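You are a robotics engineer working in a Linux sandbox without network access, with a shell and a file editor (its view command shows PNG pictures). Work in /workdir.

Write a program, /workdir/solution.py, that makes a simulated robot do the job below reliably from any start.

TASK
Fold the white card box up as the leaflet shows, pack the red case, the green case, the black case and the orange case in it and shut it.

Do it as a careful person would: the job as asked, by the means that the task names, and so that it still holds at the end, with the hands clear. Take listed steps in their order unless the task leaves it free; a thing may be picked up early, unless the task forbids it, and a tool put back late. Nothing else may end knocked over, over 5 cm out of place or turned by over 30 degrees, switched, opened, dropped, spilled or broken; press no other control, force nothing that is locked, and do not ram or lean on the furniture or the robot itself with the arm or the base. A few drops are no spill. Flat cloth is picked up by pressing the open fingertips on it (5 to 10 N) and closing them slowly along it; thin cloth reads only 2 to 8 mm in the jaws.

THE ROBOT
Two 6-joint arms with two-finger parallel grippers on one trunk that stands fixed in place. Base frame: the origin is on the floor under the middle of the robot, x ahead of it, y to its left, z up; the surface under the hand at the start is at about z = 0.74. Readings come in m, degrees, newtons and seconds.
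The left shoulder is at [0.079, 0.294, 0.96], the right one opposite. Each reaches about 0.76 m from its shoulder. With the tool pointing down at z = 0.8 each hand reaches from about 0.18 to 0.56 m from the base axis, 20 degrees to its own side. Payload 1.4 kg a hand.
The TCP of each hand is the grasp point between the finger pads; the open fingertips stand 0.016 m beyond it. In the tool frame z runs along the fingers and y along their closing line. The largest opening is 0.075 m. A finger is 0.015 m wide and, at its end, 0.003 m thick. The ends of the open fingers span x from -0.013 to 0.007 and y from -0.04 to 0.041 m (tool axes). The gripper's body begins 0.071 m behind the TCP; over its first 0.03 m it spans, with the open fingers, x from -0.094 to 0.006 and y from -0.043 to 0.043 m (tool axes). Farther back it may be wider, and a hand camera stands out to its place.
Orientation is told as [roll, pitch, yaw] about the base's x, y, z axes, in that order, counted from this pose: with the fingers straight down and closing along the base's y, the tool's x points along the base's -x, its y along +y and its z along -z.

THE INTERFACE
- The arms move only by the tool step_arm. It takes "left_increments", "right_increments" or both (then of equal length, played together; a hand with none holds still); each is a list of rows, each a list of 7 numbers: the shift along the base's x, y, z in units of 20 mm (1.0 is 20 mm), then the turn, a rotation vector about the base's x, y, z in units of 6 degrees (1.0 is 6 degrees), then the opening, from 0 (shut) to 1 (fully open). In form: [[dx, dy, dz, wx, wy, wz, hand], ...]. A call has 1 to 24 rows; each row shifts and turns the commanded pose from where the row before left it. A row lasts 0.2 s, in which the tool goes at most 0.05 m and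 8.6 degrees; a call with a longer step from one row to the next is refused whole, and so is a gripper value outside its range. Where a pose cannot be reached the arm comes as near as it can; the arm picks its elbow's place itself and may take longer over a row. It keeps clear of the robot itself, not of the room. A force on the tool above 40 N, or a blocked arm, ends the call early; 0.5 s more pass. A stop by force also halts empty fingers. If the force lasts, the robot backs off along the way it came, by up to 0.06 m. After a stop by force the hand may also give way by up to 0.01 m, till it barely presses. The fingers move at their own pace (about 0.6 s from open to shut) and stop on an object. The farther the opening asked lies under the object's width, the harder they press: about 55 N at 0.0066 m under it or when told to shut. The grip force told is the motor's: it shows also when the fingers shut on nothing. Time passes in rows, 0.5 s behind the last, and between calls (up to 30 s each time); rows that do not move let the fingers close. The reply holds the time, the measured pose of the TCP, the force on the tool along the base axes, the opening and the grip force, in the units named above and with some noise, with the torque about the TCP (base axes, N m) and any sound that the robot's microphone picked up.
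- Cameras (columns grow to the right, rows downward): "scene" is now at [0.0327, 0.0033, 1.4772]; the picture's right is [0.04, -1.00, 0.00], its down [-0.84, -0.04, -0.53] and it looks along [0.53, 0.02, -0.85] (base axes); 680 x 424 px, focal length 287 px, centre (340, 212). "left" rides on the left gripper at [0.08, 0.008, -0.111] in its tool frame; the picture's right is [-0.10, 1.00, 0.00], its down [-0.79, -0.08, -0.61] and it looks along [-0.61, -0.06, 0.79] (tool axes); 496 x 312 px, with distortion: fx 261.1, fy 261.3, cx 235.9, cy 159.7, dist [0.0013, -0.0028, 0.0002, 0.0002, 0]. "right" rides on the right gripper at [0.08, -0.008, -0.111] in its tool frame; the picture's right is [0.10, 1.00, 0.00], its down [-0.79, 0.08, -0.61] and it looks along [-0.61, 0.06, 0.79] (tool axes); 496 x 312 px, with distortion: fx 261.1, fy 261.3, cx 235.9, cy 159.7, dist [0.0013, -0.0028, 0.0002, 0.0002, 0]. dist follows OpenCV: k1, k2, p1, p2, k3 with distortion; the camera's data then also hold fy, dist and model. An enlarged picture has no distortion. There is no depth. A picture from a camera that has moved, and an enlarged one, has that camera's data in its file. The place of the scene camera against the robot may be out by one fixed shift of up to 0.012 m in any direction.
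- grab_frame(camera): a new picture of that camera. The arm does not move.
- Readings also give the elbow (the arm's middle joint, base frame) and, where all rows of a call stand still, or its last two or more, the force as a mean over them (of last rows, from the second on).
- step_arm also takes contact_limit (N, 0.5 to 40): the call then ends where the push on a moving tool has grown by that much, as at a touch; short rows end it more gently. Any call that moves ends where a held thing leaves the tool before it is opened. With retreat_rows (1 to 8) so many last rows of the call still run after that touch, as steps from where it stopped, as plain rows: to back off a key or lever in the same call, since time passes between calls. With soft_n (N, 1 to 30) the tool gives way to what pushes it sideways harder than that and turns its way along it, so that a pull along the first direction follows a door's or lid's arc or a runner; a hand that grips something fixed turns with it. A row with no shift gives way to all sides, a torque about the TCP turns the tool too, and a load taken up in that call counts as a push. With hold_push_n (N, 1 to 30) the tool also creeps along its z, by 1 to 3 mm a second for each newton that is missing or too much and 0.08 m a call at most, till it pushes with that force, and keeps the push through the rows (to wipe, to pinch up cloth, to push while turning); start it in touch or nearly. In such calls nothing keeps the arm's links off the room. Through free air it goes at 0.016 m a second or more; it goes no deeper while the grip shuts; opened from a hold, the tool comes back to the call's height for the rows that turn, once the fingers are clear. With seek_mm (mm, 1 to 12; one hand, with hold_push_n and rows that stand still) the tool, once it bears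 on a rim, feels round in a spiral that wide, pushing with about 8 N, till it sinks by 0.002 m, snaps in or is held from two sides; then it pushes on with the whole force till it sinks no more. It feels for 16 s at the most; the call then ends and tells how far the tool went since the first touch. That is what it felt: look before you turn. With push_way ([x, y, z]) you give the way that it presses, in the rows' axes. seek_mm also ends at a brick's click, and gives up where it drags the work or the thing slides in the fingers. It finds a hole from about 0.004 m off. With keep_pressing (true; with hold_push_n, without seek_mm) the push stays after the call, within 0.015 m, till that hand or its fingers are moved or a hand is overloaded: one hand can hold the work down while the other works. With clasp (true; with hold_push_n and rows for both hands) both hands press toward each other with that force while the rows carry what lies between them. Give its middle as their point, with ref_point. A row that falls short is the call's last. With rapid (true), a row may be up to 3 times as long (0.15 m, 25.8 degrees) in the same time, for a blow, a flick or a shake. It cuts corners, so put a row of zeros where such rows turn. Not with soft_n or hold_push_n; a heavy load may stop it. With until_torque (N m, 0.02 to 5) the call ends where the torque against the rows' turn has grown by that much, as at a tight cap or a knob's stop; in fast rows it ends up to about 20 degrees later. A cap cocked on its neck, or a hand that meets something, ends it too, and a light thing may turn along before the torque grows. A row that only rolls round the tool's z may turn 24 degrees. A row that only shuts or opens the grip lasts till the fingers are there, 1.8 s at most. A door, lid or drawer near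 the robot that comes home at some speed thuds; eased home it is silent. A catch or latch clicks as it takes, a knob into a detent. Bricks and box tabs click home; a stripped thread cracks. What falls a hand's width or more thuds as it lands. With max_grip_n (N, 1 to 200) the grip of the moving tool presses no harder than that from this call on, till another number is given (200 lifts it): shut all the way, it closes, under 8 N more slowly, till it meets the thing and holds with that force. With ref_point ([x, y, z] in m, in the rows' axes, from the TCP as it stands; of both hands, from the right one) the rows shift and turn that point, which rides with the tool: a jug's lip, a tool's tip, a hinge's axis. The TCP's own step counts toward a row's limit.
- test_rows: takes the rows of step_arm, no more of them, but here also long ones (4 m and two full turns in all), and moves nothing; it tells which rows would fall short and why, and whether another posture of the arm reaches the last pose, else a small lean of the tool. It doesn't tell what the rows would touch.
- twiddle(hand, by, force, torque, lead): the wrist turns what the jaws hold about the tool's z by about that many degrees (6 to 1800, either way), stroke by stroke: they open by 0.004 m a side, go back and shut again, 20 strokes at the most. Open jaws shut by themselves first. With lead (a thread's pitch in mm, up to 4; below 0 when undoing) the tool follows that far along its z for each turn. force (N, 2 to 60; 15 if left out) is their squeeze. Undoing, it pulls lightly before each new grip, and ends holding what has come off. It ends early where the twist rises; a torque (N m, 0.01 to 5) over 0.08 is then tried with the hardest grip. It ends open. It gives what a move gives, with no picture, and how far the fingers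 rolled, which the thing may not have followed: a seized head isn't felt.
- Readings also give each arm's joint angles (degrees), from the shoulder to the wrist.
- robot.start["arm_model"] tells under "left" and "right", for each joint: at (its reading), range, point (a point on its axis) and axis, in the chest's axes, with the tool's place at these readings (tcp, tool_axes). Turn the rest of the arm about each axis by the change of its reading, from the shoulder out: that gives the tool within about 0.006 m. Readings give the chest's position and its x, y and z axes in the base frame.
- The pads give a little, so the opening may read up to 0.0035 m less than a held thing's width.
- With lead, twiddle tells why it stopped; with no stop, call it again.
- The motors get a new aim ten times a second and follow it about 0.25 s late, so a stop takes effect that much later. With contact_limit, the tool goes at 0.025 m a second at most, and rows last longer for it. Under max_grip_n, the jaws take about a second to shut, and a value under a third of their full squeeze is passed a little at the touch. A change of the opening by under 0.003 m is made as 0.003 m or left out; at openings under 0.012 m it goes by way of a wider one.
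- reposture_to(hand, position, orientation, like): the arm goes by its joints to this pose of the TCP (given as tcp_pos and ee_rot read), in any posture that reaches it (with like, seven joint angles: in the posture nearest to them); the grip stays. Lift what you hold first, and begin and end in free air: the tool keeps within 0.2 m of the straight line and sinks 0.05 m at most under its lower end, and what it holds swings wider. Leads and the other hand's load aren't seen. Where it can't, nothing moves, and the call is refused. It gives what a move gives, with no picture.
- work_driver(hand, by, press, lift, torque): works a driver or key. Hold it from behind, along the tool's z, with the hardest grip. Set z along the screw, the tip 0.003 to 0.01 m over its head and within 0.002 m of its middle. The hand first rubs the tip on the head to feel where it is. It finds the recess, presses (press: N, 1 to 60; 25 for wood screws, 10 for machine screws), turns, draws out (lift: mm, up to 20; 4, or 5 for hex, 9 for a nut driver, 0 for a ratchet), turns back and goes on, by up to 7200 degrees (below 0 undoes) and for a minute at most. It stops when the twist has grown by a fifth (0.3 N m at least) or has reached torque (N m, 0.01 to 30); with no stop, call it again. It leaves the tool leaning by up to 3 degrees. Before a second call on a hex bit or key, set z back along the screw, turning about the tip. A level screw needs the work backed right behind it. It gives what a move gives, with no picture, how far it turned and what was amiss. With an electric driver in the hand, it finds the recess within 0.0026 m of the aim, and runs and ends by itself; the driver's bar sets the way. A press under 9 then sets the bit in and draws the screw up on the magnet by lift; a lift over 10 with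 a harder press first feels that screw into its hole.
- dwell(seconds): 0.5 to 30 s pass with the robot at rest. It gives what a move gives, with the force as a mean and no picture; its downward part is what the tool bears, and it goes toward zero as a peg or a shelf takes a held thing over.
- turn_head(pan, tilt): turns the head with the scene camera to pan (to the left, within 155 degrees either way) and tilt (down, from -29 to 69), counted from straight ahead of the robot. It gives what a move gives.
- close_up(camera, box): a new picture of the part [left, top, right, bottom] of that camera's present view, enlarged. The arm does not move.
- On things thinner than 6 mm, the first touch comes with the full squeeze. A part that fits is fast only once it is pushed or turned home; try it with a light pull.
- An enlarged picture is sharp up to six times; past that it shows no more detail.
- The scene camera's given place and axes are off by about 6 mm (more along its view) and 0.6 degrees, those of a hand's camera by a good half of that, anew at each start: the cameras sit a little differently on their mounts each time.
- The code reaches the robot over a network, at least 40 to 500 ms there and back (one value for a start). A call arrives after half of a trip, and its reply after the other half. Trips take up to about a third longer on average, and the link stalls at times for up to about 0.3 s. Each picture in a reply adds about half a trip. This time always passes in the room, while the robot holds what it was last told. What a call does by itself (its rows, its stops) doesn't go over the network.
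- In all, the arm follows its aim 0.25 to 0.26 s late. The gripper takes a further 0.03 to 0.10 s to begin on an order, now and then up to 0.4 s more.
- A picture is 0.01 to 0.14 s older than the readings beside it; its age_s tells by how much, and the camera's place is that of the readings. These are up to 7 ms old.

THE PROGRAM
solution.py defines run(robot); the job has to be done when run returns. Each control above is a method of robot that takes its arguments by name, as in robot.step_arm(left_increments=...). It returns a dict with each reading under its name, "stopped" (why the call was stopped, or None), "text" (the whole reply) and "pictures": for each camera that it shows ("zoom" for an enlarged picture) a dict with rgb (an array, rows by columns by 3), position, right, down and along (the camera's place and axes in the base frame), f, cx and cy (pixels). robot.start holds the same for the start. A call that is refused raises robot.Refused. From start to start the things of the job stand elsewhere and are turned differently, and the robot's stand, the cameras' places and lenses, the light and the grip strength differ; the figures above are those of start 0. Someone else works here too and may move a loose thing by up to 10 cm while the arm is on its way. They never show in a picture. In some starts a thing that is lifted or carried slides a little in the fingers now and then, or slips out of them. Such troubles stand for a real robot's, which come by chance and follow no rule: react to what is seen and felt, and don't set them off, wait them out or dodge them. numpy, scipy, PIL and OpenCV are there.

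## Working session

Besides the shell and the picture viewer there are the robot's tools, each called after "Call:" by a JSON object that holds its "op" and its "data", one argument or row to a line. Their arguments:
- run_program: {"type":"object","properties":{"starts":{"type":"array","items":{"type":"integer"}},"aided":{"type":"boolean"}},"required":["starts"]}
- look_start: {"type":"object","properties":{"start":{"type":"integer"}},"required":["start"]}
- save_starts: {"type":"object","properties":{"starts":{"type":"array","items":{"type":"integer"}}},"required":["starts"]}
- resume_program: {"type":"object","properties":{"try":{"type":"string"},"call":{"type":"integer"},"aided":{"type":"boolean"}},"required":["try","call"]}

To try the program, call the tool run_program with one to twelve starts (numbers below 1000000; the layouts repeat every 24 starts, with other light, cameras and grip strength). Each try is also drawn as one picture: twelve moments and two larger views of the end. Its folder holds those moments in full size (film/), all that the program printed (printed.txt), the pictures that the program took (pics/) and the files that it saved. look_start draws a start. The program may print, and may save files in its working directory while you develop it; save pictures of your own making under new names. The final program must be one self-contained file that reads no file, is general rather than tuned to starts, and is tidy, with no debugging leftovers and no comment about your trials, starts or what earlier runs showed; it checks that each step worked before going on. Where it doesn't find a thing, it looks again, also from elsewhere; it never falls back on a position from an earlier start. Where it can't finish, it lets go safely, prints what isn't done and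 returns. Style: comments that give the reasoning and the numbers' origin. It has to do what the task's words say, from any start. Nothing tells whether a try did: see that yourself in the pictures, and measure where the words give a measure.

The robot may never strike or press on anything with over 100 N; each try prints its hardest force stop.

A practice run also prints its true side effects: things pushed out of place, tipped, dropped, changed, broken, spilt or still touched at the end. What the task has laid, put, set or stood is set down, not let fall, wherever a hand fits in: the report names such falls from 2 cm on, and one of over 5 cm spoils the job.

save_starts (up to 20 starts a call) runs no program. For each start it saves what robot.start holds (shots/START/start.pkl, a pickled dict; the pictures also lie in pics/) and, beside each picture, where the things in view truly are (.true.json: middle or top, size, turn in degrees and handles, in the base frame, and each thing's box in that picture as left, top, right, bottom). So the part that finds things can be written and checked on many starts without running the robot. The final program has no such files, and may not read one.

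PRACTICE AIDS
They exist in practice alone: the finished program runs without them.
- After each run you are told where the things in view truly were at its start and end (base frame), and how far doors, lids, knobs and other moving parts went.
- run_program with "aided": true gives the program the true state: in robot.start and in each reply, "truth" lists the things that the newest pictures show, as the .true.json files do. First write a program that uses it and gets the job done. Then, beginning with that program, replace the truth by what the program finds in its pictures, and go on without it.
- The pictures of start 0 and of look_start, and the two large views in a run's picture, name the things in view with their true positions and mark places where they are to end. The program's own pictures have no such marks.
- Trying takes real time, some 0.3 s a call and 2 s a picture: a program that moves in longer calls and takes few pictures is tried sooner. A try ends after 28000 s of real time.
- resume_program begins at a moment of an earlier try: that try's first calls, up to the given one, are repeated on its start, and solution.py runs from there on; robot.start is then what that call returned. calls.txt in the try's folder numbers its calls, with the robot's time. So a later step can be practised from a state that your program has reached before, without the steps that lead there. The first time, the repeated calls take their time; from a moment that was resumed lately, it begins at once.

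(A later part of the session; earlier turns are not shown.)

```bash
cd /workdir && tail -n 14 src/m_carry.py; cat src/b_move.py
```

```text
        for hand, pitch, roll, veer, over in product(HANDS, pitches, rolls, (0, 35, -35, 70, -70), overs):
            facing = rot_z(np.arctan2(case.y - 0.3 * SIDE[hand], case.x - 0.06))
            R, pull = facing @ from_angles(0, -pitch, 0) @ rot_z(rad(roll)), facing @ rot_z(rad(veer)) @ [-1, 0, 0]
            edge = case.corners[:4].mean(0) - pull * CASE / 2 / abs(pull @ case.R).max()
            way = tool_at(edge - over * pull - [0, 0, max(over, 0) / 2], R, push=(0, 0, -3))
            ways = [way.moved(0, 0, 0.03), way, Way(way.p + 0.07 * pull, R, 0.0, way.push + 1.5 * pull)]
            track = case.origin + np.outer([0.035, 0.07], pull)
            free = min(distances(track, taken).min() - 0.03, self.on_table(track[1]) - 0.02)
            margin = min(self.room(hand, ways, points, 0.012), free, 0.003)
            options.append((margin * np.cos(rad(veer)) ** 2 * (1 + 60 * over - (pitch + abs(roll) / 3) / 400), hand, ways))
        hand, ways = self.reach(options)
        log('  draw', hand, ways[1].p, ways[1].R[:, 2], ways[1].R[:, 0], (ways[1].p - case.origin) * 1000, self.arm[hand].miss() * 1000); self.move({hand: ways[1]}, step=0.005); log(self.arm[hand].miss() * 1000); snap(self, hand)  #dev
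        self.move({hand: ways[1:]}, step=0.004)
        self.move({hand: [Way(), self.drawn_in(hand, ways[2].toward(ways[0], 0.25).moved(0, 0, 0.015))]}, step=0.006)


# ---------------------------------------------------------------- motion

STIFFNESS = np.array([80.0, 80, 80, 10, 10, 10])        # N m per radian, from pressing on a table
GIVE = rad([0, 0, 0, 0.8, 0.8, 0.8])                    # per N m: what the wrist gives unread
SOFTEST = 180                                           # N per m, across the tool
FRICTION = rad([0.25, 0.62, 0.40, 0.25, 0.35, 0.35])    # how far a moving joint trails its command


class Way:
    """A waypoint: place and axes of the fingers' end, opening (m), push on the work (N)."""

    def __init__(self, p=None, R=None, gap=None, push=(0, 0, 0)):
        self.p = None if p is None else np.array(p, float)
        self.R, self.gap, self.push = R, gap, np.array(push, float)

    def after(self, last):
        return Way(last.p if self.p is None else self.p, last.R if self.R is None else self.R,
                   last.gap if self.gap is None else self.gap, self.push)

    def toward(self, other, t):
        return Way(self.p + t * (other.p - self.p), turn(t * turn_vector(other.R @ self.R.T)) @ self.R,
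                   self.gap + t * (other.gap - self.gap), self.push + t * (other.push - self.push))

    def moved(self, *shift):
        return Way(self.p + np.ravel(shift), self.R, self.gap)


def dense(ways, step):
    """The same path with its waypoints about step (m) apart."""
    far = np.r_[0, np.cumsum([np.linalg.norm(b.p - a.p) for a, b in zip(ways, ways[1:])])]
    at = np.interp(np.linspace(0, far[-1], int(far[-1] / step) + 2), far, np.arange(len(ways)))
    return [ways[i].toward(ways[i + 1], t - i) for t, i in zip(at, np.minimum(at.astype(int), len(ways) - 2))]


def bending(hand, q, push):
    """How far the command must lie beyond the joints for this push."""
    points, axes, p, _ = chain(hand, q)
    return np.cross(axes, p - points) @ push * (1 / STIFFNESS + GIVE)


class Arm:
    """One arm: where it truly is, and the commands that bring it to a true pose."""

    def __init__(self, hand, reply):
        self.hand = hand
        self.offset = np.zeros(6)      # true joint angles less their readings
        self.shift = np.zeros(3)       # true place of the arm's foot less the nominal one
        self.droop = np.zeros(6)       # readings less commands, apart from friction
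        self.read(reply)
        self.restart(self.told)

    def read(self, reply):
        R = from_angles(*reply[self.hand + "_ee_rot"])
        self.told = (np.array(reply[self.hand + "_tcp_pos"]) + R @ TIP, R)
        self.q = inverse(self.hand, *self.told)
        if self.q is None:
            self.q = rad(np.delete(reply[self.hand + "_joint angles"], 2))
        self.gap = reply[self.hand + "_opening"]
        # A grip on something thicker than doubled card is a grip on a case.
        self.laden = reply[self.hand + "_grip_force"] > 12 and self.gap > 0.014
        self.force = np.array(reply[self.hand + "_wrist_force"])  #dev

    def restart(self, command):
        """Go on from where the arm is, with this pose as the robot's present command."""
        q = inverse(self.hand, *command)
        self.command, self.q_command = command, self.q.copy() if q is None else q
        self.q_aim, self.way = self.q.copy(), np.zeros(6)   # the readings aimed at; which way each joint last turned
        self.goal = Way(*self.pose(), min(self.gap, GAP))

    def without(self, rows):
        """The command as it stands if these last rows have not been carried out."""
        p, R = self.command
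        tcp = p - R @ TIP
        for row in rows[::-1]:
            tcp, R = tcp - 0.02 * row[:3], turn(-rad(6) * row[3:6]) @ R
        return tcp + R @ TIP, R

    def true(self, q):
        """The true pose at these readings of the joints."""
        p, R = forward(self.hand, q + self.offset)
        return p + self.shift, R

    def joints(self, p, R):
        """The readings of the joints at this true pose, or None."""
        q = inverse(self.hand, p - self.shift, R)
        return None if q is None else q - self.offset

    def spare(self, p, R):
        """Degrees left to the nearest joint limit; a nearly straight elbow counts as one."""
        q = self.joints(p, R)
        return -90.0 if q is None else deg(min((q - LOW).min(), (HIGH - q).min(), q[2] - rad(22)))

    def pose(self):
        """Where the fingers are now; the joints' lag behind their command tells the load on the wrist."""
        torque = STIFFNESS * (self.q - self.q_command - self.droop + self.way * FRICTION)
        return self.true(self.q + sag(self.hand, self.q) + GIVE * torque)

    def reading_for(self, p, R):
        """The readings that put the sagging hand at this pose."""
        if self.spare(p, R) < -3:
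            raise Trouble(f"the {self.hand} hand can't reach {np.round(p, 3)}")
        q = self.joints(p, R)
        return q - sag(self.hand, q + self.offset)

    def row(self, goal):
        """The row that leads on to goal, with friction and the wanted push allowed for."""
        q = self.reading_for(goal.p, goal.R)
        self.way = np.clip(self.way + (q - self.q_aim) / rad(0.15), -1, 1)
        self.q_aim, self.goal = q, goal
        return self.row_to(q + self.way * FRICTION - self.droop + bending(self.hand, q, goal.push))

    def row_to(self, q):
        """The row, in its units of 20 mm and 6 degrees, that takes the command to these joint angles."""
        self.q_command = np.clip(q, LOW + 0.005, HIGH - 0.005)
        (p0, R0), (p, R) = self.command, forward(self.hand, self.q_command)
        self.command = (p, R)
        shift, spin = (p - R @ TIP) - (p0 - R0 @ TIP), turn_vector(R @ R0.T)
        return [*(shift / 0.02).tolist(), *(deg(spin) / 6).tolist(), float(np.clip(self.goal.gap / GAP, 0, 1))]

    def trial_rows(self, ways, shift):
        """The rows for these waypoints, with nothing changed in the arm's state."""
        twin = copy(self)
        return [twin.row(Way(w.p + shift, w.R, w.gap, w.push)) for w in ways]

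    def miss(self):
        return self.pose()[0] - self.goal.p


def number_after(words, text):
    found = re.search(words + r" (\d+\.?\d*)", text)
    return float(found.group(1)) if found else 1.0


class Body:
    """Both arms, moved together along waypoints."""

    def __init__(self, robot):
        self.robot = robot
        self.arm = {h: Arm(h, robot.start) for h in HANDS}
        self.clicked = False    # the front wall's tabs have been heard to go home
        self.adrift = set()     # hands whose command is no longer known exactly

    def send(self, rows, carrying=False, **options):
        """One row a step for each hand; gives the number of steps done, which is less after a harmless stop."""
        pieces, steps = {h: [] for h in rows}, []
        for i, step in enumerate(np.array(list(rows.values())).swapaxes(0, 1)):
            # A row may go 2.5 units and turn 1.43, and a call may have 24 rows.
            count = int((np.linalg.norm(step[:, :6].reshape(-1, 2, 3), axis=2) / [2.4, 1.4]).max()) + 1
            for h, row in zip(rows, step):
                pieces[h] += [[*(row[:6] / count).tolist(), float(row[6])]] * count
            steps += [i] * count
        size = int(np.ceil(len(steps) / np.ceil(len(steps) / 24)))
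        for i in range(0, len(steps), size):
            reply = self.robot.step_arm(**{h + "_increments": r[i:i + size] for h, r in pieces.items()}, **options)
            for arm in self.arm.values():
                arm.read(reply)
            self.clicked |= bool(re.search("heard.*click", reply["text"]))
            stop = reply["stopped"] or "; ".join(re.findall(".*out of reach.*", reply["text"]))
            if stop:
                last = min(i + int(number_after("row", stop)), len(steps)) - 1
                self.take_stop(stop, {h: np.array(r[last:]) for h, r in pieces.items()}, carrying)
                return steps[last] + ("out of reach" in stop)
        return steps[-1] + 1

    def take_stop(self, stop, left_over, carrying):
        """Follow the robot's command after a call that ended early, and judge whether the move may go on.

        A row that falls short leaves the command where it got to. A little of that does no harm, since
        the command lies well beyond the work to make the soft arm push. Any other stop sets both hands'
        commands to the poses that are read. Card that slides between the fingers makes such a stop, as
        a lost load does, and does no harm either.
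        """
        log("STOP", stop[:150]); stop_info(self, stop)  #dev
        if "out of reach" in stop:
            short = number_after("short by", stop)
            for h, rows in left_over.items():
                rows[0] *= min(short / (0.02 * np.linalg.norm(rows[0, :3]) + 1e-6), 1) * (f"{h} hand" in stop)
                self.arm[h].restart(self.arm[h].without(rows))
            harmless = short <= 0.012
        else:
            for arm in self.arm.values():
                arm.restart(arm.told)
            harmless = "left the tool" in stop and not carrying
        self.adrift = set(HANDS)
        if not harmless:
            raise Trouble(f"a move was cut short: {stop}")

    def swing_to(self, hand, way):
        """Let the robot find its own way through free air. Unlike rows, which are relative, this sets the command anew."""
        arm = copy(self.arm[hand])
        arm.row(way)
        p, R = arm.command
        angles = Rotation.from_matrix(R @ DOWN).as_euler("xyz", degrees=True)
        with suppress(self.robot.Refused):
            arm.read(self.robot.reposture_to(hand=hand, position=(p - R @ TIP).tolist(), orientation=angles.tolist(),
                                             like=np.insert(deg(arm.q_command), 2, 0).tolist()))
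            self.arm[hand] = arm
            self.adrift.discard(hand)
            log('   realigned', hand, (arm.miss() * 1000).round(), deg(arm.droop))  #dev

    def move(self, paths, step=0.015, spin=5.0, rest=0, **options):
        """Straight lines through each hand's waypoints, step (m) and spin (degrees) a row at most."""
        paths = {h: [p] if isinstance(p, Way) else p for h, p in paths.items()}
        last = {h: self.arm[h].goal for h in paths}
        goals = {h: [] for h in paths}
        for i in range(max(map(len, paths.values()))):
            ends = {h: p[i].after(last[h]) if i < len(p) else last[h] for h, p in paths.items()}
            count = max(max(np.linalg.norm(e.p - last[h].p) / step,
                            deg(np.linalg.norm(turn_vector(e.R @ last[h].R.T))) / spin,
                            np.linalg.norm(e.push - last[h].push) / 3,
                            abs(e.gap - last[h].gap) / 0.025, 1) for h, e in ends.items())
            count = int(np.ceil(count - 1e-6))
            for h, e in ends.items():
                goals[h] += [last[h].toward(e, (k + 1) / count) for k in range(count)]
            last = ends
        for h in paths:
            for g in goals[h]:
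                self.arm[h].reading_for(g.p, g.R)
        goals = {h: g + g[-1:] * rest for h, g in goals.items()}
        ends = {h: last.get(h, self.arm[h].goal) for h in HANDS}
        for _ in range(12):
            done = self.send({h: [self.arm[h].row(g) for g in ways] for h, ways in goals.items()}, **options)
            count = max(map(len, goals.values())) - done
            if count == 0:
                for h in goals:
                    self.arm[h].goal = ends[h]
                return
            goals = {h: goals[h][done:] if h in goals else [ends[h]] * count for h in HANDS}
        raise Trouble("a move was cut short again and again")

    def travel(self, paths, **options):
        """A brisk move through free air; the miss at its end tells how the arm droops."""
        self.move(paths, step=0.03, spin=6.0, **options)
        for h in paths:
            arm = self.arm[h]
            arm.droop += 0.35 * np.clip(arm.q - arm.q_aim, -0.03, 0.03)

    def follow(self, hand, ways, most=2.2, backing=None):
        """Creep along close waypoints against a load that is known only roughly.

        Each step aims just beyond where the finger has got to, and its lag or lead corrects the
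        push, so the soft arm never winds up far enough to shoot ahead.
        """
        arm, places = self.arm[hand], np.array([w.p for w in ways])
        ahead = [unit(d) for d in np.gradient(places, axis=0)]
        expected = [max(w.push @ d, 1.0) for w, d in zip(ways, ahead)]
        here, more = 0, 0.0
        self.move({hand: ways[0]}, step=0.004)
        for _ in range(2 * len(ways) + 10):
            way, direction, size = ways[here + 1], ahead[here + 1], expected[here + 1]
            # Friction between pad and card, 0.55 at best, limits how steeply an added push can lift.
            extra = np.r_[direction[:2], min(direction[2], 0.55 * np.hypot(*direction[:2]))]
            extra = more * (extra / (extra @ direction) if more > 0 else direction)
            goals = {hand: Way(way.p, way.R, way.gap, way.push + extra)}
            if backing:
                goals.update(backing(goals[hand]))
            self.move(goals)
            self.trace(hand, 2)  #dev
            more = max(more - SOFTEST * arm.miss() @ direction, -size)
            distance = np.linalg.norm(places - arm.pose()[0], axis=1)
            here = distance.argmin()
            if here == len(ways) - 1:
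                return True
            if distance[here] > 0.014 or more + size > most * max(expected):
                break
        return False

    def settle(self, hands, within=0.0015, tries=3):
        """Take up what is left of the miss, in free air."""
        for _ in range(tries):
            rows = {}
            for h in hands:
                arm = self.arm[h]
                if np.linalg.norm(arm.miss()) > within:
                    error = arm.q_aim - arm.q
                    way = np.where(abs(error) > rad(0.2), np.sign(error), arm.way)
                    q = arm.q_command + np.where(way * arm.way < 0, (way - arm.way) * FRICTION * 0.8, 0)
                    arm.way = way
                    rows[h] = [arm.row_to(q + np.where(abs(error) > rad(0.12), 0.8 * error, 0))]
            if not rows:
                return
            self.send(rows)
```

```bash
cd /workdir && cat src/g_plan.py; cat src/a_kin.py
```

```text
# ---------------------------------------------------------------- keeping clear

NOTHING = np.zeros((0, 3))
# Balls along the upper arm, forearm and wrist: shares of the six joints' points, then the radius.
LINK_BALLS = np.array([[0, .4, .6, 0, 0, 0, .04], [0, 0, 1, 0, 0, 0, .05], [0, 0, .8, .2, 0, 0, .04],
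                       [0, 0, .6, .4, 0, 0, .04], [0, 0, .4, .6, 0, 0, .045], [0, 0, .2, .8, 0, 0, .055],
                       [0, 0, 0, 1, 0, 0, .055], [0, 0, 0, .5, .5, 0, .055], [0, 0, 0, 0, 1, 0, .055]])
# One hand's tool and its key waypoints, the other hand's hold, and the flight that takes both there.
Plan = namedtuple("Plan", "tool work hold paths")


def other(hand):
    return HANDS[hand == "left"]


def apart(a, b):
    """The least distance between two sets of balls."""
    return (np.linalg.norm(a[0][:, :, None] - b[0][:, None], axis=3) - a[1][:, None] - b[1]).min()


def finger_room(way, points):
    """About how far the nearest of these points is from the hand, by the gripper's given sizes."""
    if len(points) == 0:
        return 1.0
    x, y, z = ((points - way.p) @ way.R).T
    y, back = abs(y) - way.gap / 2, -z
    thickness = np.interp(back, [0, 0.028, 0.08], [0.002, 0.007, 0.025])
    finger = np.max([z, x - 0.007, (-0.005 - back - x) * 0.7, -0.09 - x, y - thickness, -y], axis=0)
    body = np.max([0.085 - back, x - 0.01, -0.096 - x, y - 0.04], axis=0)
    camera = np.linalg.norm(np.c_[x - 0.08, y + way.gap / 2, z + 0.127], axis=1) - 0.026
    return min(finger.min(), body.min(), camera.min())


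def tool_at(point, R, gap=0.0, finger=0, push=(0, 0, 0)):
    """The waypoint that puts the lowest corner of a fingertip (0: of both, shut) at a point."""
    corner = np.array([-0.006 * np.clip(R[2, 0] / 0.1, -1, 1), finger * gap / 2, 0])
    return Way(point - R @ corner, R, gap, push)


def ranked(options, least=0):
    """The options whose first entry, a score, is above least; the best first.

    Scores are margins in metres, less small costs for awkward poses that only decide between near equals.
    """
    return sorted((option for option in options if option[0] > least), key=lambda option: -option[0])


def best_of(options):
    """The best option, without its score."""
    for _, *choice in ranked(options):
        return choice
    raise Trouble("there is no room for the hands")


class Hands(Eyes):
    """Moves from place to place, and the hold on the box."""

    def __init__(self, robot):
        super().__init__(robot)
        self.box, self.angles, self.cases, self.around = None, dict.fromkeys(PANELS, 0.0), {}, None
        self.walls = dict.fromkeys(HANDS, 0.45)     # free room on each side; till it is seen, the arms' own width
        self.tries = Counter()                      # how often each step has been begun
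        self.wary = 0.0                             # margin added for a place that the box has yet to be brought to

    def balls(self, hand, *ways):
        """Centres and radii of balls round the arm at these waypoints, the fingers' ends left out.

        There are two sets of centres: the true pose, and the command, which lies beyond it under
        a push. The robot's own check for self-contact goes by the command.
        """
        arm, true, told, radii = self.arm[hand], [], [], []
        for way in ways:
            g = way.gap * 500   # in mm and tool axes: the gripper's body, the camera and its stalk, then each finger
            on_tool = np.array([(-45, 0, -112, 50), (-45, 0, -150, 38), (80, 0, -127, 24), (35, 0, -125, 14)] + [
                ball for s in (1, -1) for ball in
                [(-10, s * (g + 3), -25, 16), (-22, s * (g + 8), -55, 28), (-40, s * (g + 8), -95, 32)]]) / 1000
            q = arm.joints(way.p, way.R)
            if q is None:
                raise Trouble(f"the {hand} arm is too short")
            for found, angles, shift in ((true, q + arm.offset, arm.shift), (told, q + bending(hand, q, way.push), 0)):
                joints, _, p, R = chain(hand, angles)
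                found.append(np.vstack([p + on_tool[:, :3] @ R.T, LINK_BALLS[:, :6] @ joints]) + shift)
            radii.append(np.r_[on_tool[:, 3], LINK_BALLS[:, 6]])
        return np.array([np.vstack(true), np.vstack(told)]), np.concatenate(radii)

    def room(self, hand, ways, points=NOTHING, above=0.025):
        """The least margin (m) to joint limits, the robot's plate, the wall, these points, and a height above the table."""
        least = min(self.arm[hand].spare(w.p, w.R) - 2 for w in ways) * 0.002   # a degree counts as 2 mm
        for way in ways:
            if least < self.wary:
                break
            centres, radii = self.balls(hand, way)
            # The plate that carries the shoulders reaches out to x = 0.155 and up to z = 0.895.
            plate = np.hypot(np.maximum(centres[..., 0] - 0.155, 0), np.maximum(centres[..., 2] - 0.895, 0)) - radii
            table = (centres[0, :, 2] - radii)[:4] - TABLE - above
            wall = self.off_wall(hand, centres, radii)
            least = min(least, plate.min(), table.min(), wall, finger_room(way, points) + self.wary)
        return least - self.wary

    def off_wall(self, hand, centres, radii):
        return self.walls[hand] - 0.025 - (centres[0, :, 1] * SIDE[hand] + radii).max()

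    def berth(self, hand):
        """Where a hand waits, out of the head camera's way."""
        return Way((0.27, min(0.4, self.walls[hand] - 0.12) * SIDE[hand], 0.93), DOWN, self.arm[hand].goal.gap)

    def obstacles(self, leave=(), changes={}):
        """Points on what stands up of the box, and on the other things near it."""
        near = self.around.points[np.linalg.norm(self.around.points - self.box.origin, axis=1) < 0.42]
        return np.vstack([self.box(standing_edges({**self.angles, **changes}, leave)), near])

    def swing(self, hand, a, b):
        """Waypoints from a to b with the joints turning evenly."""
        arm = self.arm[hand]
        qa, qb = arm.joints(a.p, a.R), arm.joints(b.p, b.R)
        if qa is None or qb is None:
            return [b]
        count = int(deg(abs(qb - qa).max()) / 4) + 1
        ways = []
        for t in np.arange(1, count + 1) / count:
            p, R = arm.true(qa + t * (qb - qa))
            p[2] = max(p[2], a.p[2] + t * (b.p[2] - a.p[2]))
            ways.append(self.drawn_in(hand, Way(p, R, a.gap + t * (b.gap - a.gap))))
        return ways

    def drawn_in(self, hand, way):
        """The waypoint, brought nearer to the shoulder if the arm is too short for it, and kept off the wall."""
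        arm, inward = self.arm[hand], unit([0.06 - way.p[0], 0.3 * SIDE[hand] - way.p[1], 0])
        for near in (way.moved(k * 0.005 * inward) for k in range(24)):
            if arm.spare(near.p, near.R) > 1:
                clear = near.moved(0, min(self.off_wall(hand, *self.balls(hand, near)), 0) * SIDE[hand], 0)
                return clear if arm.spare(clear.p, clear.R) > 1 else near
        return way

    def raised(self, hand, way):
        """The same pose, above the box and the other things."""
        height = TABLE + max(0.085, standing_edges(self.angles)[:, 2].max(initial=0) + 0.035)
        return self.drawn_in(hand, way.moved(0, 0, max(height - way.p[2], 0)))

    def routes(self, hand, start, end):
        """Ways up, across and down: direct, drawn aside, and by the parking place."""
        first, last = self.raised(hand, start), self.raised(hand, end)
        aside = [self.raised(hand, w.moved(0, 0.06 * SIDE[hand], 0)) for w in (first, last)]
        for stops in ([], aside, [self.berth(hand)]):
            if all(self.arm[hand].spare(w.p, w.R) > 0 for w in stops):
                across = [w for a, b in zip([first] + stops, stops + [last]) for w in self.swing(hand, a, b)]
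                yield [first] + across + [end.moved(0, 0, 0)]

    def flights(self, ends):
        """Paths that take one hand or both to their waypoints, together or in turn: the roomiest first."""
        options = {h: self.routes(h, self.arm[h].goal, ends[h]) if h in ends else [[self.arm[h].goal]] for h in HANDS}
        options = [[(route, [self.balls(h, w) for w in route], min([self.room(h, [w]) for w in route[1:-2:2]] + [0.0]))
                    for route in routes if all(self.arm[h].joints(w.p, w.R) is not None for w in route)]
                   for h, routes in options.items()]
        found = []
        for (left, left_balls, left_room), (right, right_balls, right_room) in product(*options):
            n, m = len(left), len(right)
            together, steps = np.linspace((0, 0), (n - 1, m - 1), max(n, m)).round().T, np.arange(n + m - 1)
            orders = [together, (steps, steps - n + 1), (steps - m + 1, steps)]
            for i, k in orders[:3 if len(ends) == 2 else 1]:
                i, k = np.clip(i, 0, n - 1).astype(int), np.clip(k, 0, m - 1).astype(int)
                gaps = [apart(left_balls[a], right_balls[b]) for a, b in zip(i[::2], k[::2])]
                tight = np.sum(np.maximum(0.05 - np.array(gaps), 0) ** 2)
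                paths = {"left": [left[a] for a in i], "right": [right[b] for b in k]}
                found.append((10 * tight - left_room - right_room + 2e-4 * len(i), {h: paths[h] for h in ends}))
        return [paths for _, paths in sorted(found, key=lambda option: option[0])]

    def allowed(self, paths, then):
        """Ask the robot whether it would pass through these poses, each hand a little nearer to the other."""
        rows = {}
        try:
            for h, path in paths.items():
                count = min(len(path), 24 - len(then.get(h, [])))
                ways = [path[i] for i in np.linspace(0, len(path) - 1, count).round().astype(int)] + then.get(h, [])
                nearer = (0.003 + self.wary) * bool(then)
                rows[h + "_increments"] = self.arm[h].trial_rows(ways, [0, -nearer * SIDE[h], 0])
            text = self.robot.test_rows(**rows)["text"]
        except (self.robot.Refused, Trouble):
            return False
        if "fall short" in text: log('      ', text[:200].replace('\n', ' '))  #dev
        return "fall short" not in text

    def flight(self, ends, then={}, tries=8):
        """The first of the flights that the robot allows, along with the work that is to follow; or None."""
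        return next((paths for paths in self.flights(ends)[:tries] if self.allowed(paths, then)), None)

    def fly(self, ends):
        paths = self.flight(ends)
        if paths is None:
            raise Trouble("there is no free way for the arms")
        self.travel(paths)

    def reach(self, options):
        """Fly to the start of the best of these options (score, hand, waypoints) that the robot allows."""
        for _, hand, ways in ranked(options)[:12]:
            paths = self.flight({hand: ways[0]}, {hand: ways}, 2)
            if paths:
                self.travel(paths)
                return hand, ways
        raise Trouble("there is no room for the hands")

    def park(self, hands=HANDS):
        """Out of the way. If no flight is free, the hands rise by what a swing may sink, and swing there."""
        ends = {h: self.berth(h) for h in hands}
        away = {h: end for h, end in ends.items() if np.linalg.norm(self.arm[h].goal.p - end.p) > 0.02}
        paths = away and self.flight(away)
        if paths:
            self.travel(paths)
        for h in [] if paths else away:
            self.adrift.add(h)
            with suppress(Trouble):
                self.move({h: self.drawn_in(h, self.raised(h, self.arm[h].goal).moved(0, 0, 0.05))})
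        for h in 2 * list(hands):   # one hand may have to clear the way for the other
            if h in self.adrift and self.arm[h].pose()[0][2] > TABLE + 0.08:
                self.swing_to(h, ends[h])

    def holds(self, hand, spots, force, points=None):
        """Poses for pressing on one of these spots of the card, each with its margin and a cost."""
        points = self.obstacles() if points is None else points
        poses = product(enumerate(spots), range(-120, 121, 30), (-35, -20, 0, 20, 35), (-25, -12, 0, 15))
        for (rank, spot), yaw, roll, pitch in poses:
            way = tool_at(self.box(*spot, CARD), from_angles(roll, pitch, yaw), push=(0, 0, -force))
            margin = min(self.room(hand, [way], points), self.on_table(way.p))
            yield margin, 2e-5 * np.hypot(roll, pitch) + 0.001 * rank, way

    def on_table(self, point):
        """The margin of a fingertip at this point to the table's front edge."""
        return point[0] - self.around.front - 0.012 - self.wary

    def team_up(self, tools, holds):
        """Join the best tools (score, tool, work) of each hand with the other hand's holds that keep clear of the work."""
        options = []
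        for hand in HANDS:
            best = ranked(option for option in tools if option[1].hand == hand)[:2]
            usable = [(margin, cost, way, self.balls(other(hand), way))
                      for margin, cost, way in (holds(other(hand)) if best else ()) if margin > 0]
            for score, tool, work in best:
                busy, pairs = self.balls(hand, *work), []
                for margin, cost, way, there in usable:
                    gap = apart(there, busy) - self.wary
                    if gap > 0:
                        pairs.append((score + min(margin, gap, 0.015) + 0.05 * min(gap, 0.05) - cost, tool, work, way))
                options += ranked(pairs, -1)[:3]
        return self.confirm(options)

    def confirm(self, options):
        """The best of the options (score, tool, work, hold) that the robot itself would go through."""
        for _, tool, work, hold in ranked(options, -1)[:8]:
            ends = {tool.hand: work[0].moved(0, 0, 0.01), other(tool.hand): hold.moved(0, 0, 0.012)}
            paths = self.flight(ends, {tool.hand: work, other(tool.hand): [hold] * len(work)}, 2)
            if paths:
                log('  plan', round(_, 4), tool.hand, {k: v for k, v in vars(tool).items() if k in ('flip', 'lean', 'pitch')})  #dev
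                return Plan(tool, work, hold, paths)
        raise Trouble("there is no room for the hands")

    def check_box(self):
        """Has the box stayed where it was seen? If not, the table shows inside its outline."""
        view = self.look_at(self.box(extent(self.angles)))
        showing = Sight(view).misfit(self.box, self.angles)[0]
        log('  check', round(showing, 2))  #dev
        if showing > 1.5:       # a good fit gives next to nothing
            raise Trouble("the box has been moved")

    def take_hold(self, plan):
        """Both hands to the work; one then presses the box on the table with its shut fingers."""
        hand = other(plan.tool.hand)
        self.travel(plan.paths)
        self.settle([hand])
        self.check_box()
        self.move({hand: [plan.hold.moved(0, 0, 0), plan.hold]}, step=0.005)

    def let_go(self, hand):
        """Ease the push off before lifting, so that the arm doesn't spring away."""
        self.move({hand: [Way(), self.arm[hand].goal.moved(0, 0, 0.01)]})
"""Fold the white card box as its leaflet shows, pack the four cases in it and shut it.

The leaflet's order is: sides up, ears in, front wall up and rolled in till its tabs click, the
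lid's wings and flap, then the lid. One hand holds the card on the table while the other folds.

Three ideas carry the program:
- The flat blank's outline is known, so it is the target that calibrates the cameras and the arms.
- The arms are soft and have no force sensor. A waypoint therefore names a place and a push, and
  a model of the joints' springs gives the command that yields both.
- Card springs back and things get moved. After each action a model of the box is fitted to a new
  picture, and the next action is the first step which that picture shows to be undone.

Lengths are in metres, forces in newtons, and the angles of panels and of the tool in degrees.
"""
import re
from collections import Counter, namedtuple
from contextlib import suppress
from copy import copy
from itertools import product

import cv2
import numpy as np
from scipy import ndimage as ndi
from scipy.optimize import least_squares
from scipy.spatial import KDTree
from scipy.spatial.transform import Rotation

rad, deg = np.radians, np.degrees
HANDS = ("left", "right")
SIDE = {"left": 1, "right": -1}
TABLE = 0.74        # height of the table's top, as the task gives it


class Trouble(Exception):
    """A step that could not be done."""


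# ---------------------------------------------------------------- geometry

def rot_x(a):
    c, s = np.cos(a), np.sin(a)
    return np.array([[1, 0, 0], [0, c, -s], [0, s, c]])


def rot_y(a):
    c, s = np.cos(a), np.sin(a)
    return np.array([[c, 0, s], [0, 1, 0], [-s, 0, c]])


def rot_z(a):
    c, s = np.cos(a), np.sin(a)
    return np.array([[c, -s, 0], [s, c, 0], [0, 0, 1]])


def turn(vector):
    return cv2.Rodrigues(np.asarray(vector, float))[0]


def turn_vector(R):
    return Rotation.from_matrix(R).as_rotvec()


def unit(v):
    return np.asarray(v, float) / np.linalg.norm(v)


def wrap(a, period=2 * np.pi):
    return (a + period / 2) % period - period / 2


DOWN = np.diag([-1.0, 1.0, -1.0])


def from_angles(roll, pitch, yaw):
    """Tool axes for an orientation as the readings give it."""
    return rot_z(rad(yaw)) @ rot_y(rad(pitch)) @ rot_x(rad(roll)) @ DOWN


# ---------------------------------------------------------------- the arms
# Link lengths and joint ranges are those of robot.start["arm_model"], without its idle third
# joint. Poses in this program are those of the middle of the fingers' end, not of the TCP.

LOW = rad([-148, -88, 2, -88, 2, -118])
HIGH = rad([173, 118, 175, 88, 178, 118])
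LEVEL = np.array([[0.0, 0, 1], [0, 1, 0], [-1, 0, 0]])   # tool axes of the straight wrist
TIP = np.array([0.001, 0, 0.016])                        # the fingers' end, from the TCP
WRIST = np.array([0.045, 0, 0.1823])                     # the fingers' end, from the wrist
GAP = 0.075                                              # the largest opening


def chain(hand, q):
    """Points and axes of the six joints, then place and axes of the fingers' end."""
    s = SIDE[hand]
    R1 = rot_z(-s * q[0])
    R2 = R1 @ rot_y(q[1])
    R3 = R2 @ rot_y(q[2] - np.pi / 2)
    R4 = R3 @ rot_y(q[3])
    R5 = R4 @ rot_z(s * (q[4] - np.pi / 2))
    R = R5 @ rot_x(-s * q[5]) @ LEVEL
    points = np.cumsum([[0.06, 0.3 * s, 0.96], R1 @ [0.02, 0, 0], R2 @ [0, 0, 0.264],
                        R3 @ [0.245, 0, 0.06], R4 @ [0.074, 0, 0], [0, 0, 0]], axis=0)
    axes = np.array([[0, 0, -s], R1[:, 1], R1[:, 1], R1[:, 1], s * R4[:, 2], -s * R5[:, 0]])
    return points, axes, points[5] + R @ WRIST, R


def forward(hand, q):
    return chain(hand, q)[2:]


def inverse(hand, p, R):
    """Joint angles with the elbow up, or None where the arm is too short."""
    s = SIDE[hand]
    w = p - R @ WRIST - [0.06, 0.3 * s, 0.96]
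    swing = np.arctan2(w[1], w[0])
    M = rot_z(-swing) @ R @ LEVEL.T
    pitch = np.arctan2(-M[2, 0], M[0, 0])
    out, up = np.hypot(w[0], w[1]) - 0.02 - 0.074 * np.cos(pitch), w[2] + 0.074 * np.sin(pitch)
    upper, fore = 0.264, np.hypot(0.245, 0.06)
    c = (out ** 2 + up ** 2 - upper ** 2 - fore ** 2) / (2 * upper * fore)
    if abs(c) > 1:
        return None
    bend = np.arccos(c)
    shoulder = np.arctan2(out, up) - np.arctan2(fore * np.sin(bend), upper + fore * c)
    elbow = bend + np.arctan2(0.06, 0.245)
    return np.array([-s * swing, shoulder, elbow, pitch - shoulder - elbow + np.pi / 2,
                     np.pi / 2 + s * np.arcsin(np.clip(M[1, 0], -1, 1)),
                     -s * np.arctan2(-M[1, 2], M[1, 1])])


def sag(hand, q):
    """The two wrist hinges give 0.8 degrees per N m under the gripper's weight."""
    points, axes, _, R = chain(hand, q)
    out = np.zeros(6)
    for j in (3, 4):
        lever = 1.05 * (points[5] - points[j]) + 0.7 * 0.07 * R[:, 2]   # 1.05 kg, of which 0.7 kg lie 7 cm down the tool
        out[j] = rad(0.8) * axes[j] @ np.cross(lever, [0, 0, -9.81])
    return out
```

```bash
cd /workdir && cat src/h_fold.py src/i_ears.py; cat src/z_dev.py | head -110; cat src/x1.py
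```

```text
# ---------------------------------------------------------------- folding a panel up from the table
# A crease springs back to about 0.6 x (its farthest bend - 12 degrees), so sides and wings are
# bent as far as they go. The flap is bent to 90 only: it has to point down into the box later.

def fold_recipe(name):
    """Spots for the holding hand (box frame), its force, and the angle to bend to.

    With friction of 0.3 under the card and 0.5 on it, a hold of 22 N stands a push of about 17 N.
    A side can be bent to 133 degrees before the hand meets the floor, and a wing till it lies flat.
    """
    away = -side_of(name)
    if "side" in name:
        return [(0, 0.035 * away), (0, 0.01 * away)], 22, 133
    if "wing" in name:
        return [(0.135, 0.03 * away), (0.135, 0), (0.17, 0.03 * away)], 22, 176
    if name == "flap":
        return [(0.13, 0), (0.13, 0.04), (0.13, -0.04)], 22, 90
    return [(0.02, 0), (0.02, 0.02), (0.02, -0.02), (0.03, 0)], 16, 78


class Crease:
    """Waypoints for one finger's inner face at a crease, in the upright plane across it.

    flip picks the finger, and lean tilts the hand along the crease. r is the distance outward
    from the crease and z the height above the table.
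    """

    def __init__(self, box, name, hand, flip, lean, along=0.0):
        _, middle, out, outline = PANELS[name]
        self.name, self.hand, self.flip, self.lean, self.along = name, hand, flip, lean, along
        self.site = Frame(*box(middle)[:2], box.yaw + np.arctan2(out[1], out[0]))
        self.length = max(((PANELS[n].outline - middle) @ out).max() for n in family(name))
        # Force at the edge that makes the crease yield: it takes 1.2 N m for each metre of its length.
        self.lift = 1.2 * np.ptp(outline @ np.cross([0, 0, 1], out)) / self.length
        # Friction on the edge gives half of the press; the holding hand stands 16 N.
        self.press = min(3.8 * self.lift, 16)
        self.table, self.shift, self.rest = 0.0, 0.0, 0.0   # what touching has told of z and r; the angle at rest

    def at(self, r, z, push=(0, 0), tilt=9, gap=0.045):
        """The fingertip at r and z. Tilted by 9 degrees, it meets the card with its very end."""
        R = self.site.R @ rot_y(rad(tilt)) @ rot_x(rad(-self.flip * self.lean)) @ from_angles(0, 0, -90 * self.flip)
        point = self.site(r + self.shift, self.along, z + self.table)
        return tool_at(point, R, gap, self.flip, self.site.R @ [push[0], 0, push[1]])

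    def finger(self, arm):
        """r and z of the working fingertip."""
        p, R = arm.pose()
        r, _, z = self.site.local(2 * p - tool_at(p, R, arm.goal.gap, self.flip).p)
        return r - self.shift, z - self.table

    def strain(self, angle):
        """The share of its full resistance that the crease gives at an angle."""
        return np.clip((angle - self.rest) / (0.7 * self.rest + 14), 0, 1)

    def edge(self, angle, depth, press):
        """The fingertip depth below the panel's edge, pressing toward the crease and lifting by friction."""
        c, s = np.cos(rad(angle)), np.sin(rad(angle))
        lift = self.lift * (self.strain(angle) if self.rest else min(1, 0.5 + angle / 20)) * (1 - angle / 500)
        push = (-press * c - lift * s, -press * s + lift * c)
        return self.at(self.length * c + CARD / 2 * s - 0.1 * depth, self.length * s - depth, push)

    def down(self, angle, effort=1.0):
        """The fingertip on the panel's outer face, pushing about square to it.

        The push leans toward the crease while the panel is upright, so that the finger gets a
        deeper hold, and away from it later, so that the finger doesn't slide off backward.
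        """
        c, s = np.cos(rad(angle)), np.sin(rad(angle))
        force, reach = effort * self.lift / 0.66, 0.66 * self.length     # two thirds of the way to the edge
        inward = np.interp(angle, [90, 120, 160], [0.25, 0, -0.25])
        push = force * np.array([-s - inward * c, c - inward * s])
        return self.at(reach * c + CARD / 2 * s, reach * s + CARD / 2 * (1 - c), push)

    def work(self, top):
        """The key poses of the fold."""
        ways = [self.at(self.length + 0.012, 0), self.edge(25, 0, self.press), self.edge(min(top, 90), 0.012, 0)]
        if self.name == "front wall":
            return ways + [self.at(0.046, 0.01, tilt=-17), self.at(0.013, 0.047, tilt=0), self.at(0.006, 0.025, tilt=0)]
        return ways + [self.down(min(top, 150))]


class Folder(Hands):
    """One hand holds the card down, and a finger of the other folds a panel."""

    def plan_fold(self, name):
        """A leaning finger pries badly. It may lean far only for the sides, before the box has a wall to be moved by."""
        spots, force, top = fold_recipe(name)
        points, tools = self.obstacles(family(name)), []
        for hand, flip, lean in product(HANDS, (1, -1), (0, 12, -12) + (24, -24) * (name in SIDES)):
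            crease = Crease(self.box, name, hand, flip, lean)
            work = crease.work(top)
            margin = min(self.room(hand, work, points), 0.012, self.on_table(crease.site(crease.length + 0.012, 0, 0)))
            tools.append((margin * (1 - abs(lean) / 50), crease, work))
        return self.team_up(tools, lambda hand: self.holds(hand, spots, force))

    def fold(self, plan):
        crease = plan.tool
        self.take_hold(plan)
        self.bend(crease, self.loosen(crease), fold_recipe(crease.name)[2])
        self.let_go(other(crease.hand))

    def reach_edge(self, crease, angle, depth):
        """Bring the fingertip to the edge of a panel that stands at this angle; a flat one along the table."""
        hand = crease.hand
        r, z = crease.length * np.cos(rad(angle)), crease.length * np.sin(rad(angle)) - depth
        down = 0 if angle else -6
        self.move({hand: [crease.at(r + 0.012, z), crease.at(r + 0.010, z, (0, down))]}, step=0.005)
        if down:
            crease.table += crease.finger(self.arm[hand])[1]
        self.move({hand: crease.at(r, z, (-1 + 0.5 * down, down))}, step=0.004)

    def pry(self, crease, top):
        """Lift a flat panel's edge by friction to top degrees, and ease it down again; gives the angle reached."""
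        hand, length, angle, aim, more = crease.hand, crease.length, 0.0, 0.0, 0.0
        self.reach_edge(crease, 0, 0)
        self.move({hand: crease.at(length, 0, (-crease.press, -6))})
        aside = self.arm[hand].miss() * [1, 1, 0]   # the finger stays where it has met the edge
        for _ in range(20):
            aim = np.clip(angle + 5, aim, top + 2)
            way = crease.edge(aim, 0, crease.press)
            way.p += aside
            way.push[2] += more
            self.move({hand: way})
            self.trace(crease)  #dev
            r, z = crease.finger(self.arm[hand])
            if r < length - 0.025:
                raise Trouble(f"the finger slipped off the {crease.name}")
            angle = deg(np.arcsin(min(z / length, 1)))
            if angle > top:
                break
            more -= SOFTEST * self.arm[hand].miss()[2]
        self.move({hand: [crease.edge(3, 0, 0.7 * crease.press), crease.at(length + 0.010, 0.003)]}, step=0.004)
        self.peek(crease.name)  #dev
        return angle

    def loosen(self, crease):
        """Pry a flat panel far enough that a gap of 5 mm or more stays under its edge; gives its angle then."""
        if crease.length * np.sin(rad(self.angles[crease.name])) > 0.009:
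            return self.angles[crease.name]
        # A first small lift leaves half a millimetre, which lets the finger in deeper. It then holds
        # up to a slope of 30 degrees. The front wall's three creases share that bend and keep little of it.
        if crease.name == "front wall":
            self.pry(crease, 13)
            self.pry(crease, 27)
            return 4.5
        self.pry(crease, 9)
        return max(0.6 * (self.pry(crease, 25) - 13), 7)

    def bend(self, crease, start, top):
        """Get under the raised edge, push the panel on to top degrees, and ease it back.

        Let go at once, the panel snaps back and loses some of its set.
        """
        hand, length = crease.hand, crease.length
        depth = min(length * np.sin(rad(start)) - 0.001, 0.35 * length)
        crease.rest = start

        def lifting(angle):
            return crease.edge(angle, depth, crease.lift * np.interp(angle, [20, 60], [1.5, 0.3]))

        self.reach_edge(crease, start, depth)
        if start < 25:
            self.move({hand: lifting(start)}, step=0.004)
            crease.shift += np.clip(crease.finger(self.arm[hand])[0] - length * np.cos(rad(start + 5)), -0.006, 0.006)
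        ways = [lifting(a) for a in np.arange(start, 60, 8.0)]
        ways += [crease.down(a, crease.strain(a) * np.interp(a, [85, 115], [0.85, 1]))
                 for a in np.linspace(max(start, 80), min(top, 164), 9)]
        self.crease = crease  #dev
        if self.follow(hand, dense(ways, 0.004)) and top > 164:
            self.move({hand: crease.down(top, 1.7)}, step=0.0015)
        self.trace(crease); self.peek(crease.name)  #dev
        r, z = crease.finger(self.arm[hand])
        reached = min(deg(np.arctan2(z, r)) % 360, top)
        crease.rest = 0.6 * (reached - 12)
        angles = np.linspace(reached - 10, max(crease.rest - 20, 10), 6)
        self.move({hand: [crease.down(a, 0.8 * crease.strain(a)) for a in angles]}, step=0.003)


# ---------------------------------------------------------------- the ears

class Gate:
    """The two fingers astride a side wall: the inner one sweeps the ear in, the outer one backs the wall."""

    # mm beyond the ear's crease and inward from the wall, opening (mm), outward lean, push along and across.
    # The path is an arc round the crease, about half of the ear's length from it; the pushes are what it resists with.
    SWEEP = [(40, -26, 20, 17, 0, 0), (40, 0, 20, 17, 0, 0.8), (33, 18, 24, 17, -0.6, 0.7), (20, 27, 55, 10, -1.2, 0),
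             (2, 27, 60, 4, -1.4, -0.5), (-11, 26, 60, 3, -1.4, -0.6), (-12, 25, 28, 3, -1.4, 0), (-28, 25, 28, 3, -2.3, 0)]
    PINCH = [(-28, 1.5, 0, 3, -1, 0)]
    BACK = [(-28, 25, 28, 3, 0, 0), (-12, 25, 28, 3, 0, 0), (-4, 28, 55, 3, 0, 0), (12, 28, 55, 3, 0, 0)]

    def __init__(self, name, hand, flip, pitch):
        self.name, self.hand, self.flip, self.pitch = name, hand, flip, pitch
        self.end, self.side = np.sign(PANELS[name].crease[:2])

    def axes(self, beyond):
        """The tool's axes, and how far the finger's leading edge stands before its middle at the ear's top."""
        pitch = self.pitch * np.interp(beyond, [15, 40], [1, 0.4 if self.pitch > 15 else 1])
        R = rot_y(rad(self.end * pitch)) @ from_angles(0, 0, 90 - 90 * self.flip)
        corners, edges = np.array([[6, 0, 0], [-6, 0, 0]]) @ R.T, np.array([[0, 0, -1], [-1, 0, -1]]) @ R.T
        top = np.interp(beyond, [20, 40], [17, 10])     # mm above the fingertip: the ear's end is chamfered
        rim = np.vstack([corners, corners + edges * ((top - corners[:, 2:]) / edges[:, 2:])])
        return R, (-self.end * rim[:, 0]).max()

    def ways(self, box, table):
        """Waypoints by the inner finger's leading edge, its tip 22 mm above the table."""
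        out = []
        for beyond, inward, gap, lean, along, across in table:
            R, lead = self.axes(beyond)
            R = rot_x(rad(-self.side * lean)) @ R
            point = np.array([self.end * (58.5 + beyond + lead), self.side * (86.5 - inward), 22])
            middle = (point + gap / 2 * self.side * R[:, 1] * np.sign(R[1, 1])) / 1000
            out.append(Way(box(middle), box.R @ R, gap / 1000, box.R @ [self.end * along, -self.side * across, 0]))
        return out


class Ears(Folder):
    """A back ear is pinched flat against its side wall, and springs back to a right angle.

    A front ear is bent less, so that it will press against the front wall and stay out of the inner wall's way.
    """

    def plan_ear(self, name):
        """Of the hands' poses that have room, the best is the one whose leading edge stands most upright."""
        points, tools = self.obstacles(family(PANELS[name].parent)), []
        away = -side_of(name)
        for hand, flip, pitch in product(HANDS, (1, -1), (-20, -10, 0, 10, 20, 30)):
            gate = Gate(name, hand, flip, pitch)
            # An ear that is half folded already is met on its way.
            work = gate.ways(self.box, Gate.SWEEP[3 if self.angles[name] > 62 else 0:])
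            margin = min(self.room(hand, work[:-3] + work[-1:], points), 0.006)
            tools.append((0.02 + margin - 5e-4 * gate.axes(0)[1] - 5e-5 * abs(pitch) if margin > 0 else 0, gate, work))
        return self.team_up(tools, lambda hand: self.holds(hand, [(0, 0.04 * away), (0, 0.02 * away)], 16))

    def fold_ear(self, plan):
        gate, hand = plan.tool, plan.tool.hand
        self.take_hold(plan)
        self.move({hand: [plan.work[0].moved(0, 0, 0)] + plan.work[1:]}, step=0.006)
        self.peek(gate.name)  #dev
        if "back" in gate.name:
            self.move({hand: gate.ways(self.box, Gate.PINCH)}, step=0.003, rest=2, max_grip_n=15)
        self.move({hand: gate.ways(self.box, Gate.BACK)}, step=0.004)
        self.let_go(other(hand))

import pickle, glob, sys, time
from PIL import Image
np.set_printoptions(precision=2, suppress=True, linewidth=200)
PEEK = ()
class Tap:
    def __init__(s, robot, n=0):
        s._r = robot; s.n = n; s.start = robot.start; s.Refused = robot.Refused; s.truth = robot.start.get('truth'); s.t = 0
    def __getattr__(s, name):
        f = getattr(s._r, name)
        def g(**k):
            s.n += 1
            r = f(**k)
            if r.get('pictures'): s.truth = r.get('truth')
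            s.t = r.get('time', s.t)
            for line in r.get('text', '').split('\n'):
                if 'heard' in line or 'click' in line: log('   <<', s.n, name, line[:100])
            return r
        return g
def checkpoint(j, name):
    d = {k: v for k, v in j.__dict__.items() if k not in ('robot', 'crease', 'reply')}
    pickle.dump((j.robot.n, plainify(d)), open(f'ck_{name}.pkl', 'wb'))
def plainify(o):
    if type(o).__name__ in ('Arm', 'Way', 'Frame', 'Case', 'View', 'Surroundings'): return {'__c': type(o).__name__, 'd': plainify({k: v for k, v in o.__dict__.items() if k != 'smooth'})}
    if type(o) is dict: return {k: plainify(v) for k, v in o.items()}
    if isinstance(o, (list, tuple)): return type(o)(plainify(v) for v in o)
    return o
def revive(o):
    if type(o) is dict and '__c' in o:
        c = globals()[o['__c']]; x = c.__new__(c); x.__dict__.update(revive(o['d']))
        if o['__c'] == 'View': x.smooth = cv2.GaussianBlur(x.rgb.astype(np.float32), (0, 0), 0.7)
        if o['__c'] == 'Frame': x.__dict__.setdefault('base', 0.)
        return x
    if type(o) is dict: return {k: revive(v) for k, v in o.items()}
    if isinstance(o, (list, tuple)): return type(o)(revive(v) for v in o)
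    return o
def restore(robot, run, name):
    n, d = pickle.load(open(glob.glob(f'/workdir/runs/{run}*/ck_{name}.pkl')[0], 'rb'))
    j = Job.__new__(Job); j.robot = Tap(robot, n); j.__dict__.update(revive(d)); j.__dict__.setdefault('table_colour', {c: 255 * TABLE_COLOUR for c in HANDS + ('scene',)}); j.__dict__.setdefault('adrift', set()); j.__dict__.setdefault('calibrated', True); j.__dict__.setdefault('clicked', j.angles['front wall'] == 90)
    j.cases = {k: c if isinstance(c, Case) else Case(c.x, c.y, c.yaw, c.base) for k, c in j.cases.items()}
    for a in j.arm.values(): a.__dict__.setdefault('laden', False)
    if 'walls' not in j.__dict__: j.walls = table_ends(j.overview)
    log('walls', j.walls)
    return j
def snap(j, what):
    j.q = getattr(j, 'q', 0) + 1
    Image.fromarray((j.look(what) if isinstance(what, str) else j.look_at(what, 20)).rgb).save(f'q{j.q:02d}.png')
TRUE = {n: 'white card box ' + n.replace('wing', 'lid wing').replace('flap', 'lid flap') for n in PANELS}
def true_box(t):
    b = [o for o in t if o['name'] == 'white card box'][0]
    yaw = rad(b['yaw'] + 90); P = []; Q = []
    for n in ('left side', 'right side', 'front wall', 'back wall'):
        for o in t:
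            if o['name'] == TRUE[n]: P.append(PANELS[n][1][:2]); Q.append(o['pivot'][:2])
    P = np.array(P + [[0, 0]]); Q = np.array(Q + [b['centre'][:2]])
    f = least_squares(lambda x: np.r_[(P @ rot_z(x[2])[:2, :2].T + x[:2] - Q).ravel(), (x[2] - yaw) * .06], [*b['centre'][:2], yaw]).x
    return Frame(*f), b['tilt']
def short(n): return ''.join(w[0] for w in n.split()) if ' ' in n else n
def true_angles(j): return {n: o['now'] for n in PANELS for o in j.robot.truth or [] if o['name'] == TRUE[n] and 'now' in o}
def log(*a):
    with open('log.txt', 'a') as f: print(*a, file=f)
def trace(j, c, level=1):
    if level == 2: c = j.crease
    a = j.arm[c.hand]
    log('    ' * level, short(c.name), c.hand[0], (np.array(c.finger(a)) * 1000).round(), 'miss', (a.miss() @ c.site.R * 1000).round(), 'sh', round(c.shift * 1000, 1), round(c.table * 1000, 1), 'push', (a.goal.push @ c.site.R)[::2].round(1), 'gap', round(a.gap * 1000, 1))
def peek(j, name):
    if PEEK is not True and not any(p in name for p in PEEK): return
    j.k = getattr(j, 'k', 0) + 1
    v = j.look_at(j.box(PANELS[name][1] + np.array([[.07, .07, 0], [-.07, -.07, .05]])), 0); Image.fromarray(v.rgb).save(f'p{j.k:02d}.png')
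    log('        peek', j.k, ' '.join(f"{short(n)}={a:.0f}" for n, a in true_angles(j).items() if abs(a) > .5))
Body.peek = peek; Body.trace = trace
def keep(j, v, box, angles, *misfit):
    j.s = getattr(j, 's', 0) + 1
    Image.fromarray(v.rgb).save(f's{j.s:02d}.png')
    pickle.dump(plainify(dict(view=v, box=box, angles=angles, truth=j.robot.truth, prior=(j.box, j.guesses(), sorted(j.loose)))), open(f's{j.s:02d}.pkl', 'wb'))
    t = true_angles(j); e = ''
    if any(o['name'] == 'white card box' for o in j.robot.truth or []):
        b = true_box(j.robot.truth)[0]; e = np.array([(box.x - b.x) * 1000, (box.y - b.y) * 1000, deg(wrap(box.yaw - b.yaw))]).round(1)
    log(f' s{j.s}', box, e, np.round(misfit, 2), ' '.join(f"{short(n)}={angles[n]:.0f}" + (f"/{t[n]:.0f}" if n in t and abs(t[n] - angles[n]) > 2.5 else '') for n in PANELS if angles[n] and n in j.loose or abs(t.get(n, 0) - angles[n]) > 4))
class Stop(Exception): pass
STOP = None
def report(j, steps):
    j.p = getattr(j, 'p', 0) + 1
    checkpoint(j, j.p)
    log(f'P{j.p} call {j.robot.n} t {j.robot.t:.0f} cpu {time.process_time():.0f}:', steps[:1], j.tries[steps[0]] if steps else '')
    if STOP and STOP(j, steps): raise Stop()
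_print = print
def print(*a, **k):
    _print(*a, **k)
    if 'file' not in k: log('!!', *a)
_run = run
def wall(j, tag=''):
    j.look_at(j.box(PANELS['wall top'][1] + np.array([[.05, .05, 0], [-.05, -.05, .05]])), 0)
    t = true_angles(j); a = [t.get(n, np.nan) for n in WALL]
    log('        wall', tag, a, 'edge', round(1000 * folded('inner wall', np.array([[-.1515, 0, 0]]), dict(zip(WALL, a)))[0, 2], 1))
def stop_info(j, stop):
    a, b = (j.balls(h, Way(*j.arm[h].pose(), j.arm[h].gap)) for h in HANDS)
    d = np.linalg.norm(a[0][0][:, None] - b[0][0], axis=2) - a[1][:, None] - b[1]
    log('   near', [(*map(int, np.unravel_index(k, d.shape)), round(d.flat[k] * 1000)) for k in np.argsort(d.ravel())[:3]], [(j.box.local(j.arm[h].pose()[0]) * 1000).round() for h in HANDS])
    if 'blocked' in stop or 'force' in stop:
        snap(j, np.vstack([a[0][0][:10], b[0][0][:10]])); snap(j, 'left'); snap(j, 'right')
def cases(j, tag):
    j.q = getattr(j, 'q', 0) + 1
    Image.fromarray(j.look_at(j.box(np.array([[.07, .09, 0], [-.07, -.09, .05]])), 4).rgb).save(f'q{j.q:02d}.png')
    log(tag, j.q, [(o['name'][:3], (j.box.local(o['centre']) * 1000).round(), o.get('tilt')) for o in j.robot.truth if o['name'].endswith('case')],
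        [((j.box.local(a.pose()[0]) * 1000).round(), round(a.gap * 1000)) for a in j.arm.values()])
_move = Body.move
def move(self, *a, **k):
    _move(self, *a, **k)
    if any(np.linalg.norm(a.pose()[0] - self.box.origin) < 0.12 for a in self.arm.values()): cases(self, 'mv')
    if any(a.laden for a in self.arm.values()): snap(self, [h for h in HANDS if self.arm[h].laden][0])
Body.move = move
def run(robot):
    global PEEK, STOP
    STOP = lambda j, steps: j.p > 22
    j = restore(robot, '123_start51', 21)
    try: j.work()
    except Stop: pass
```

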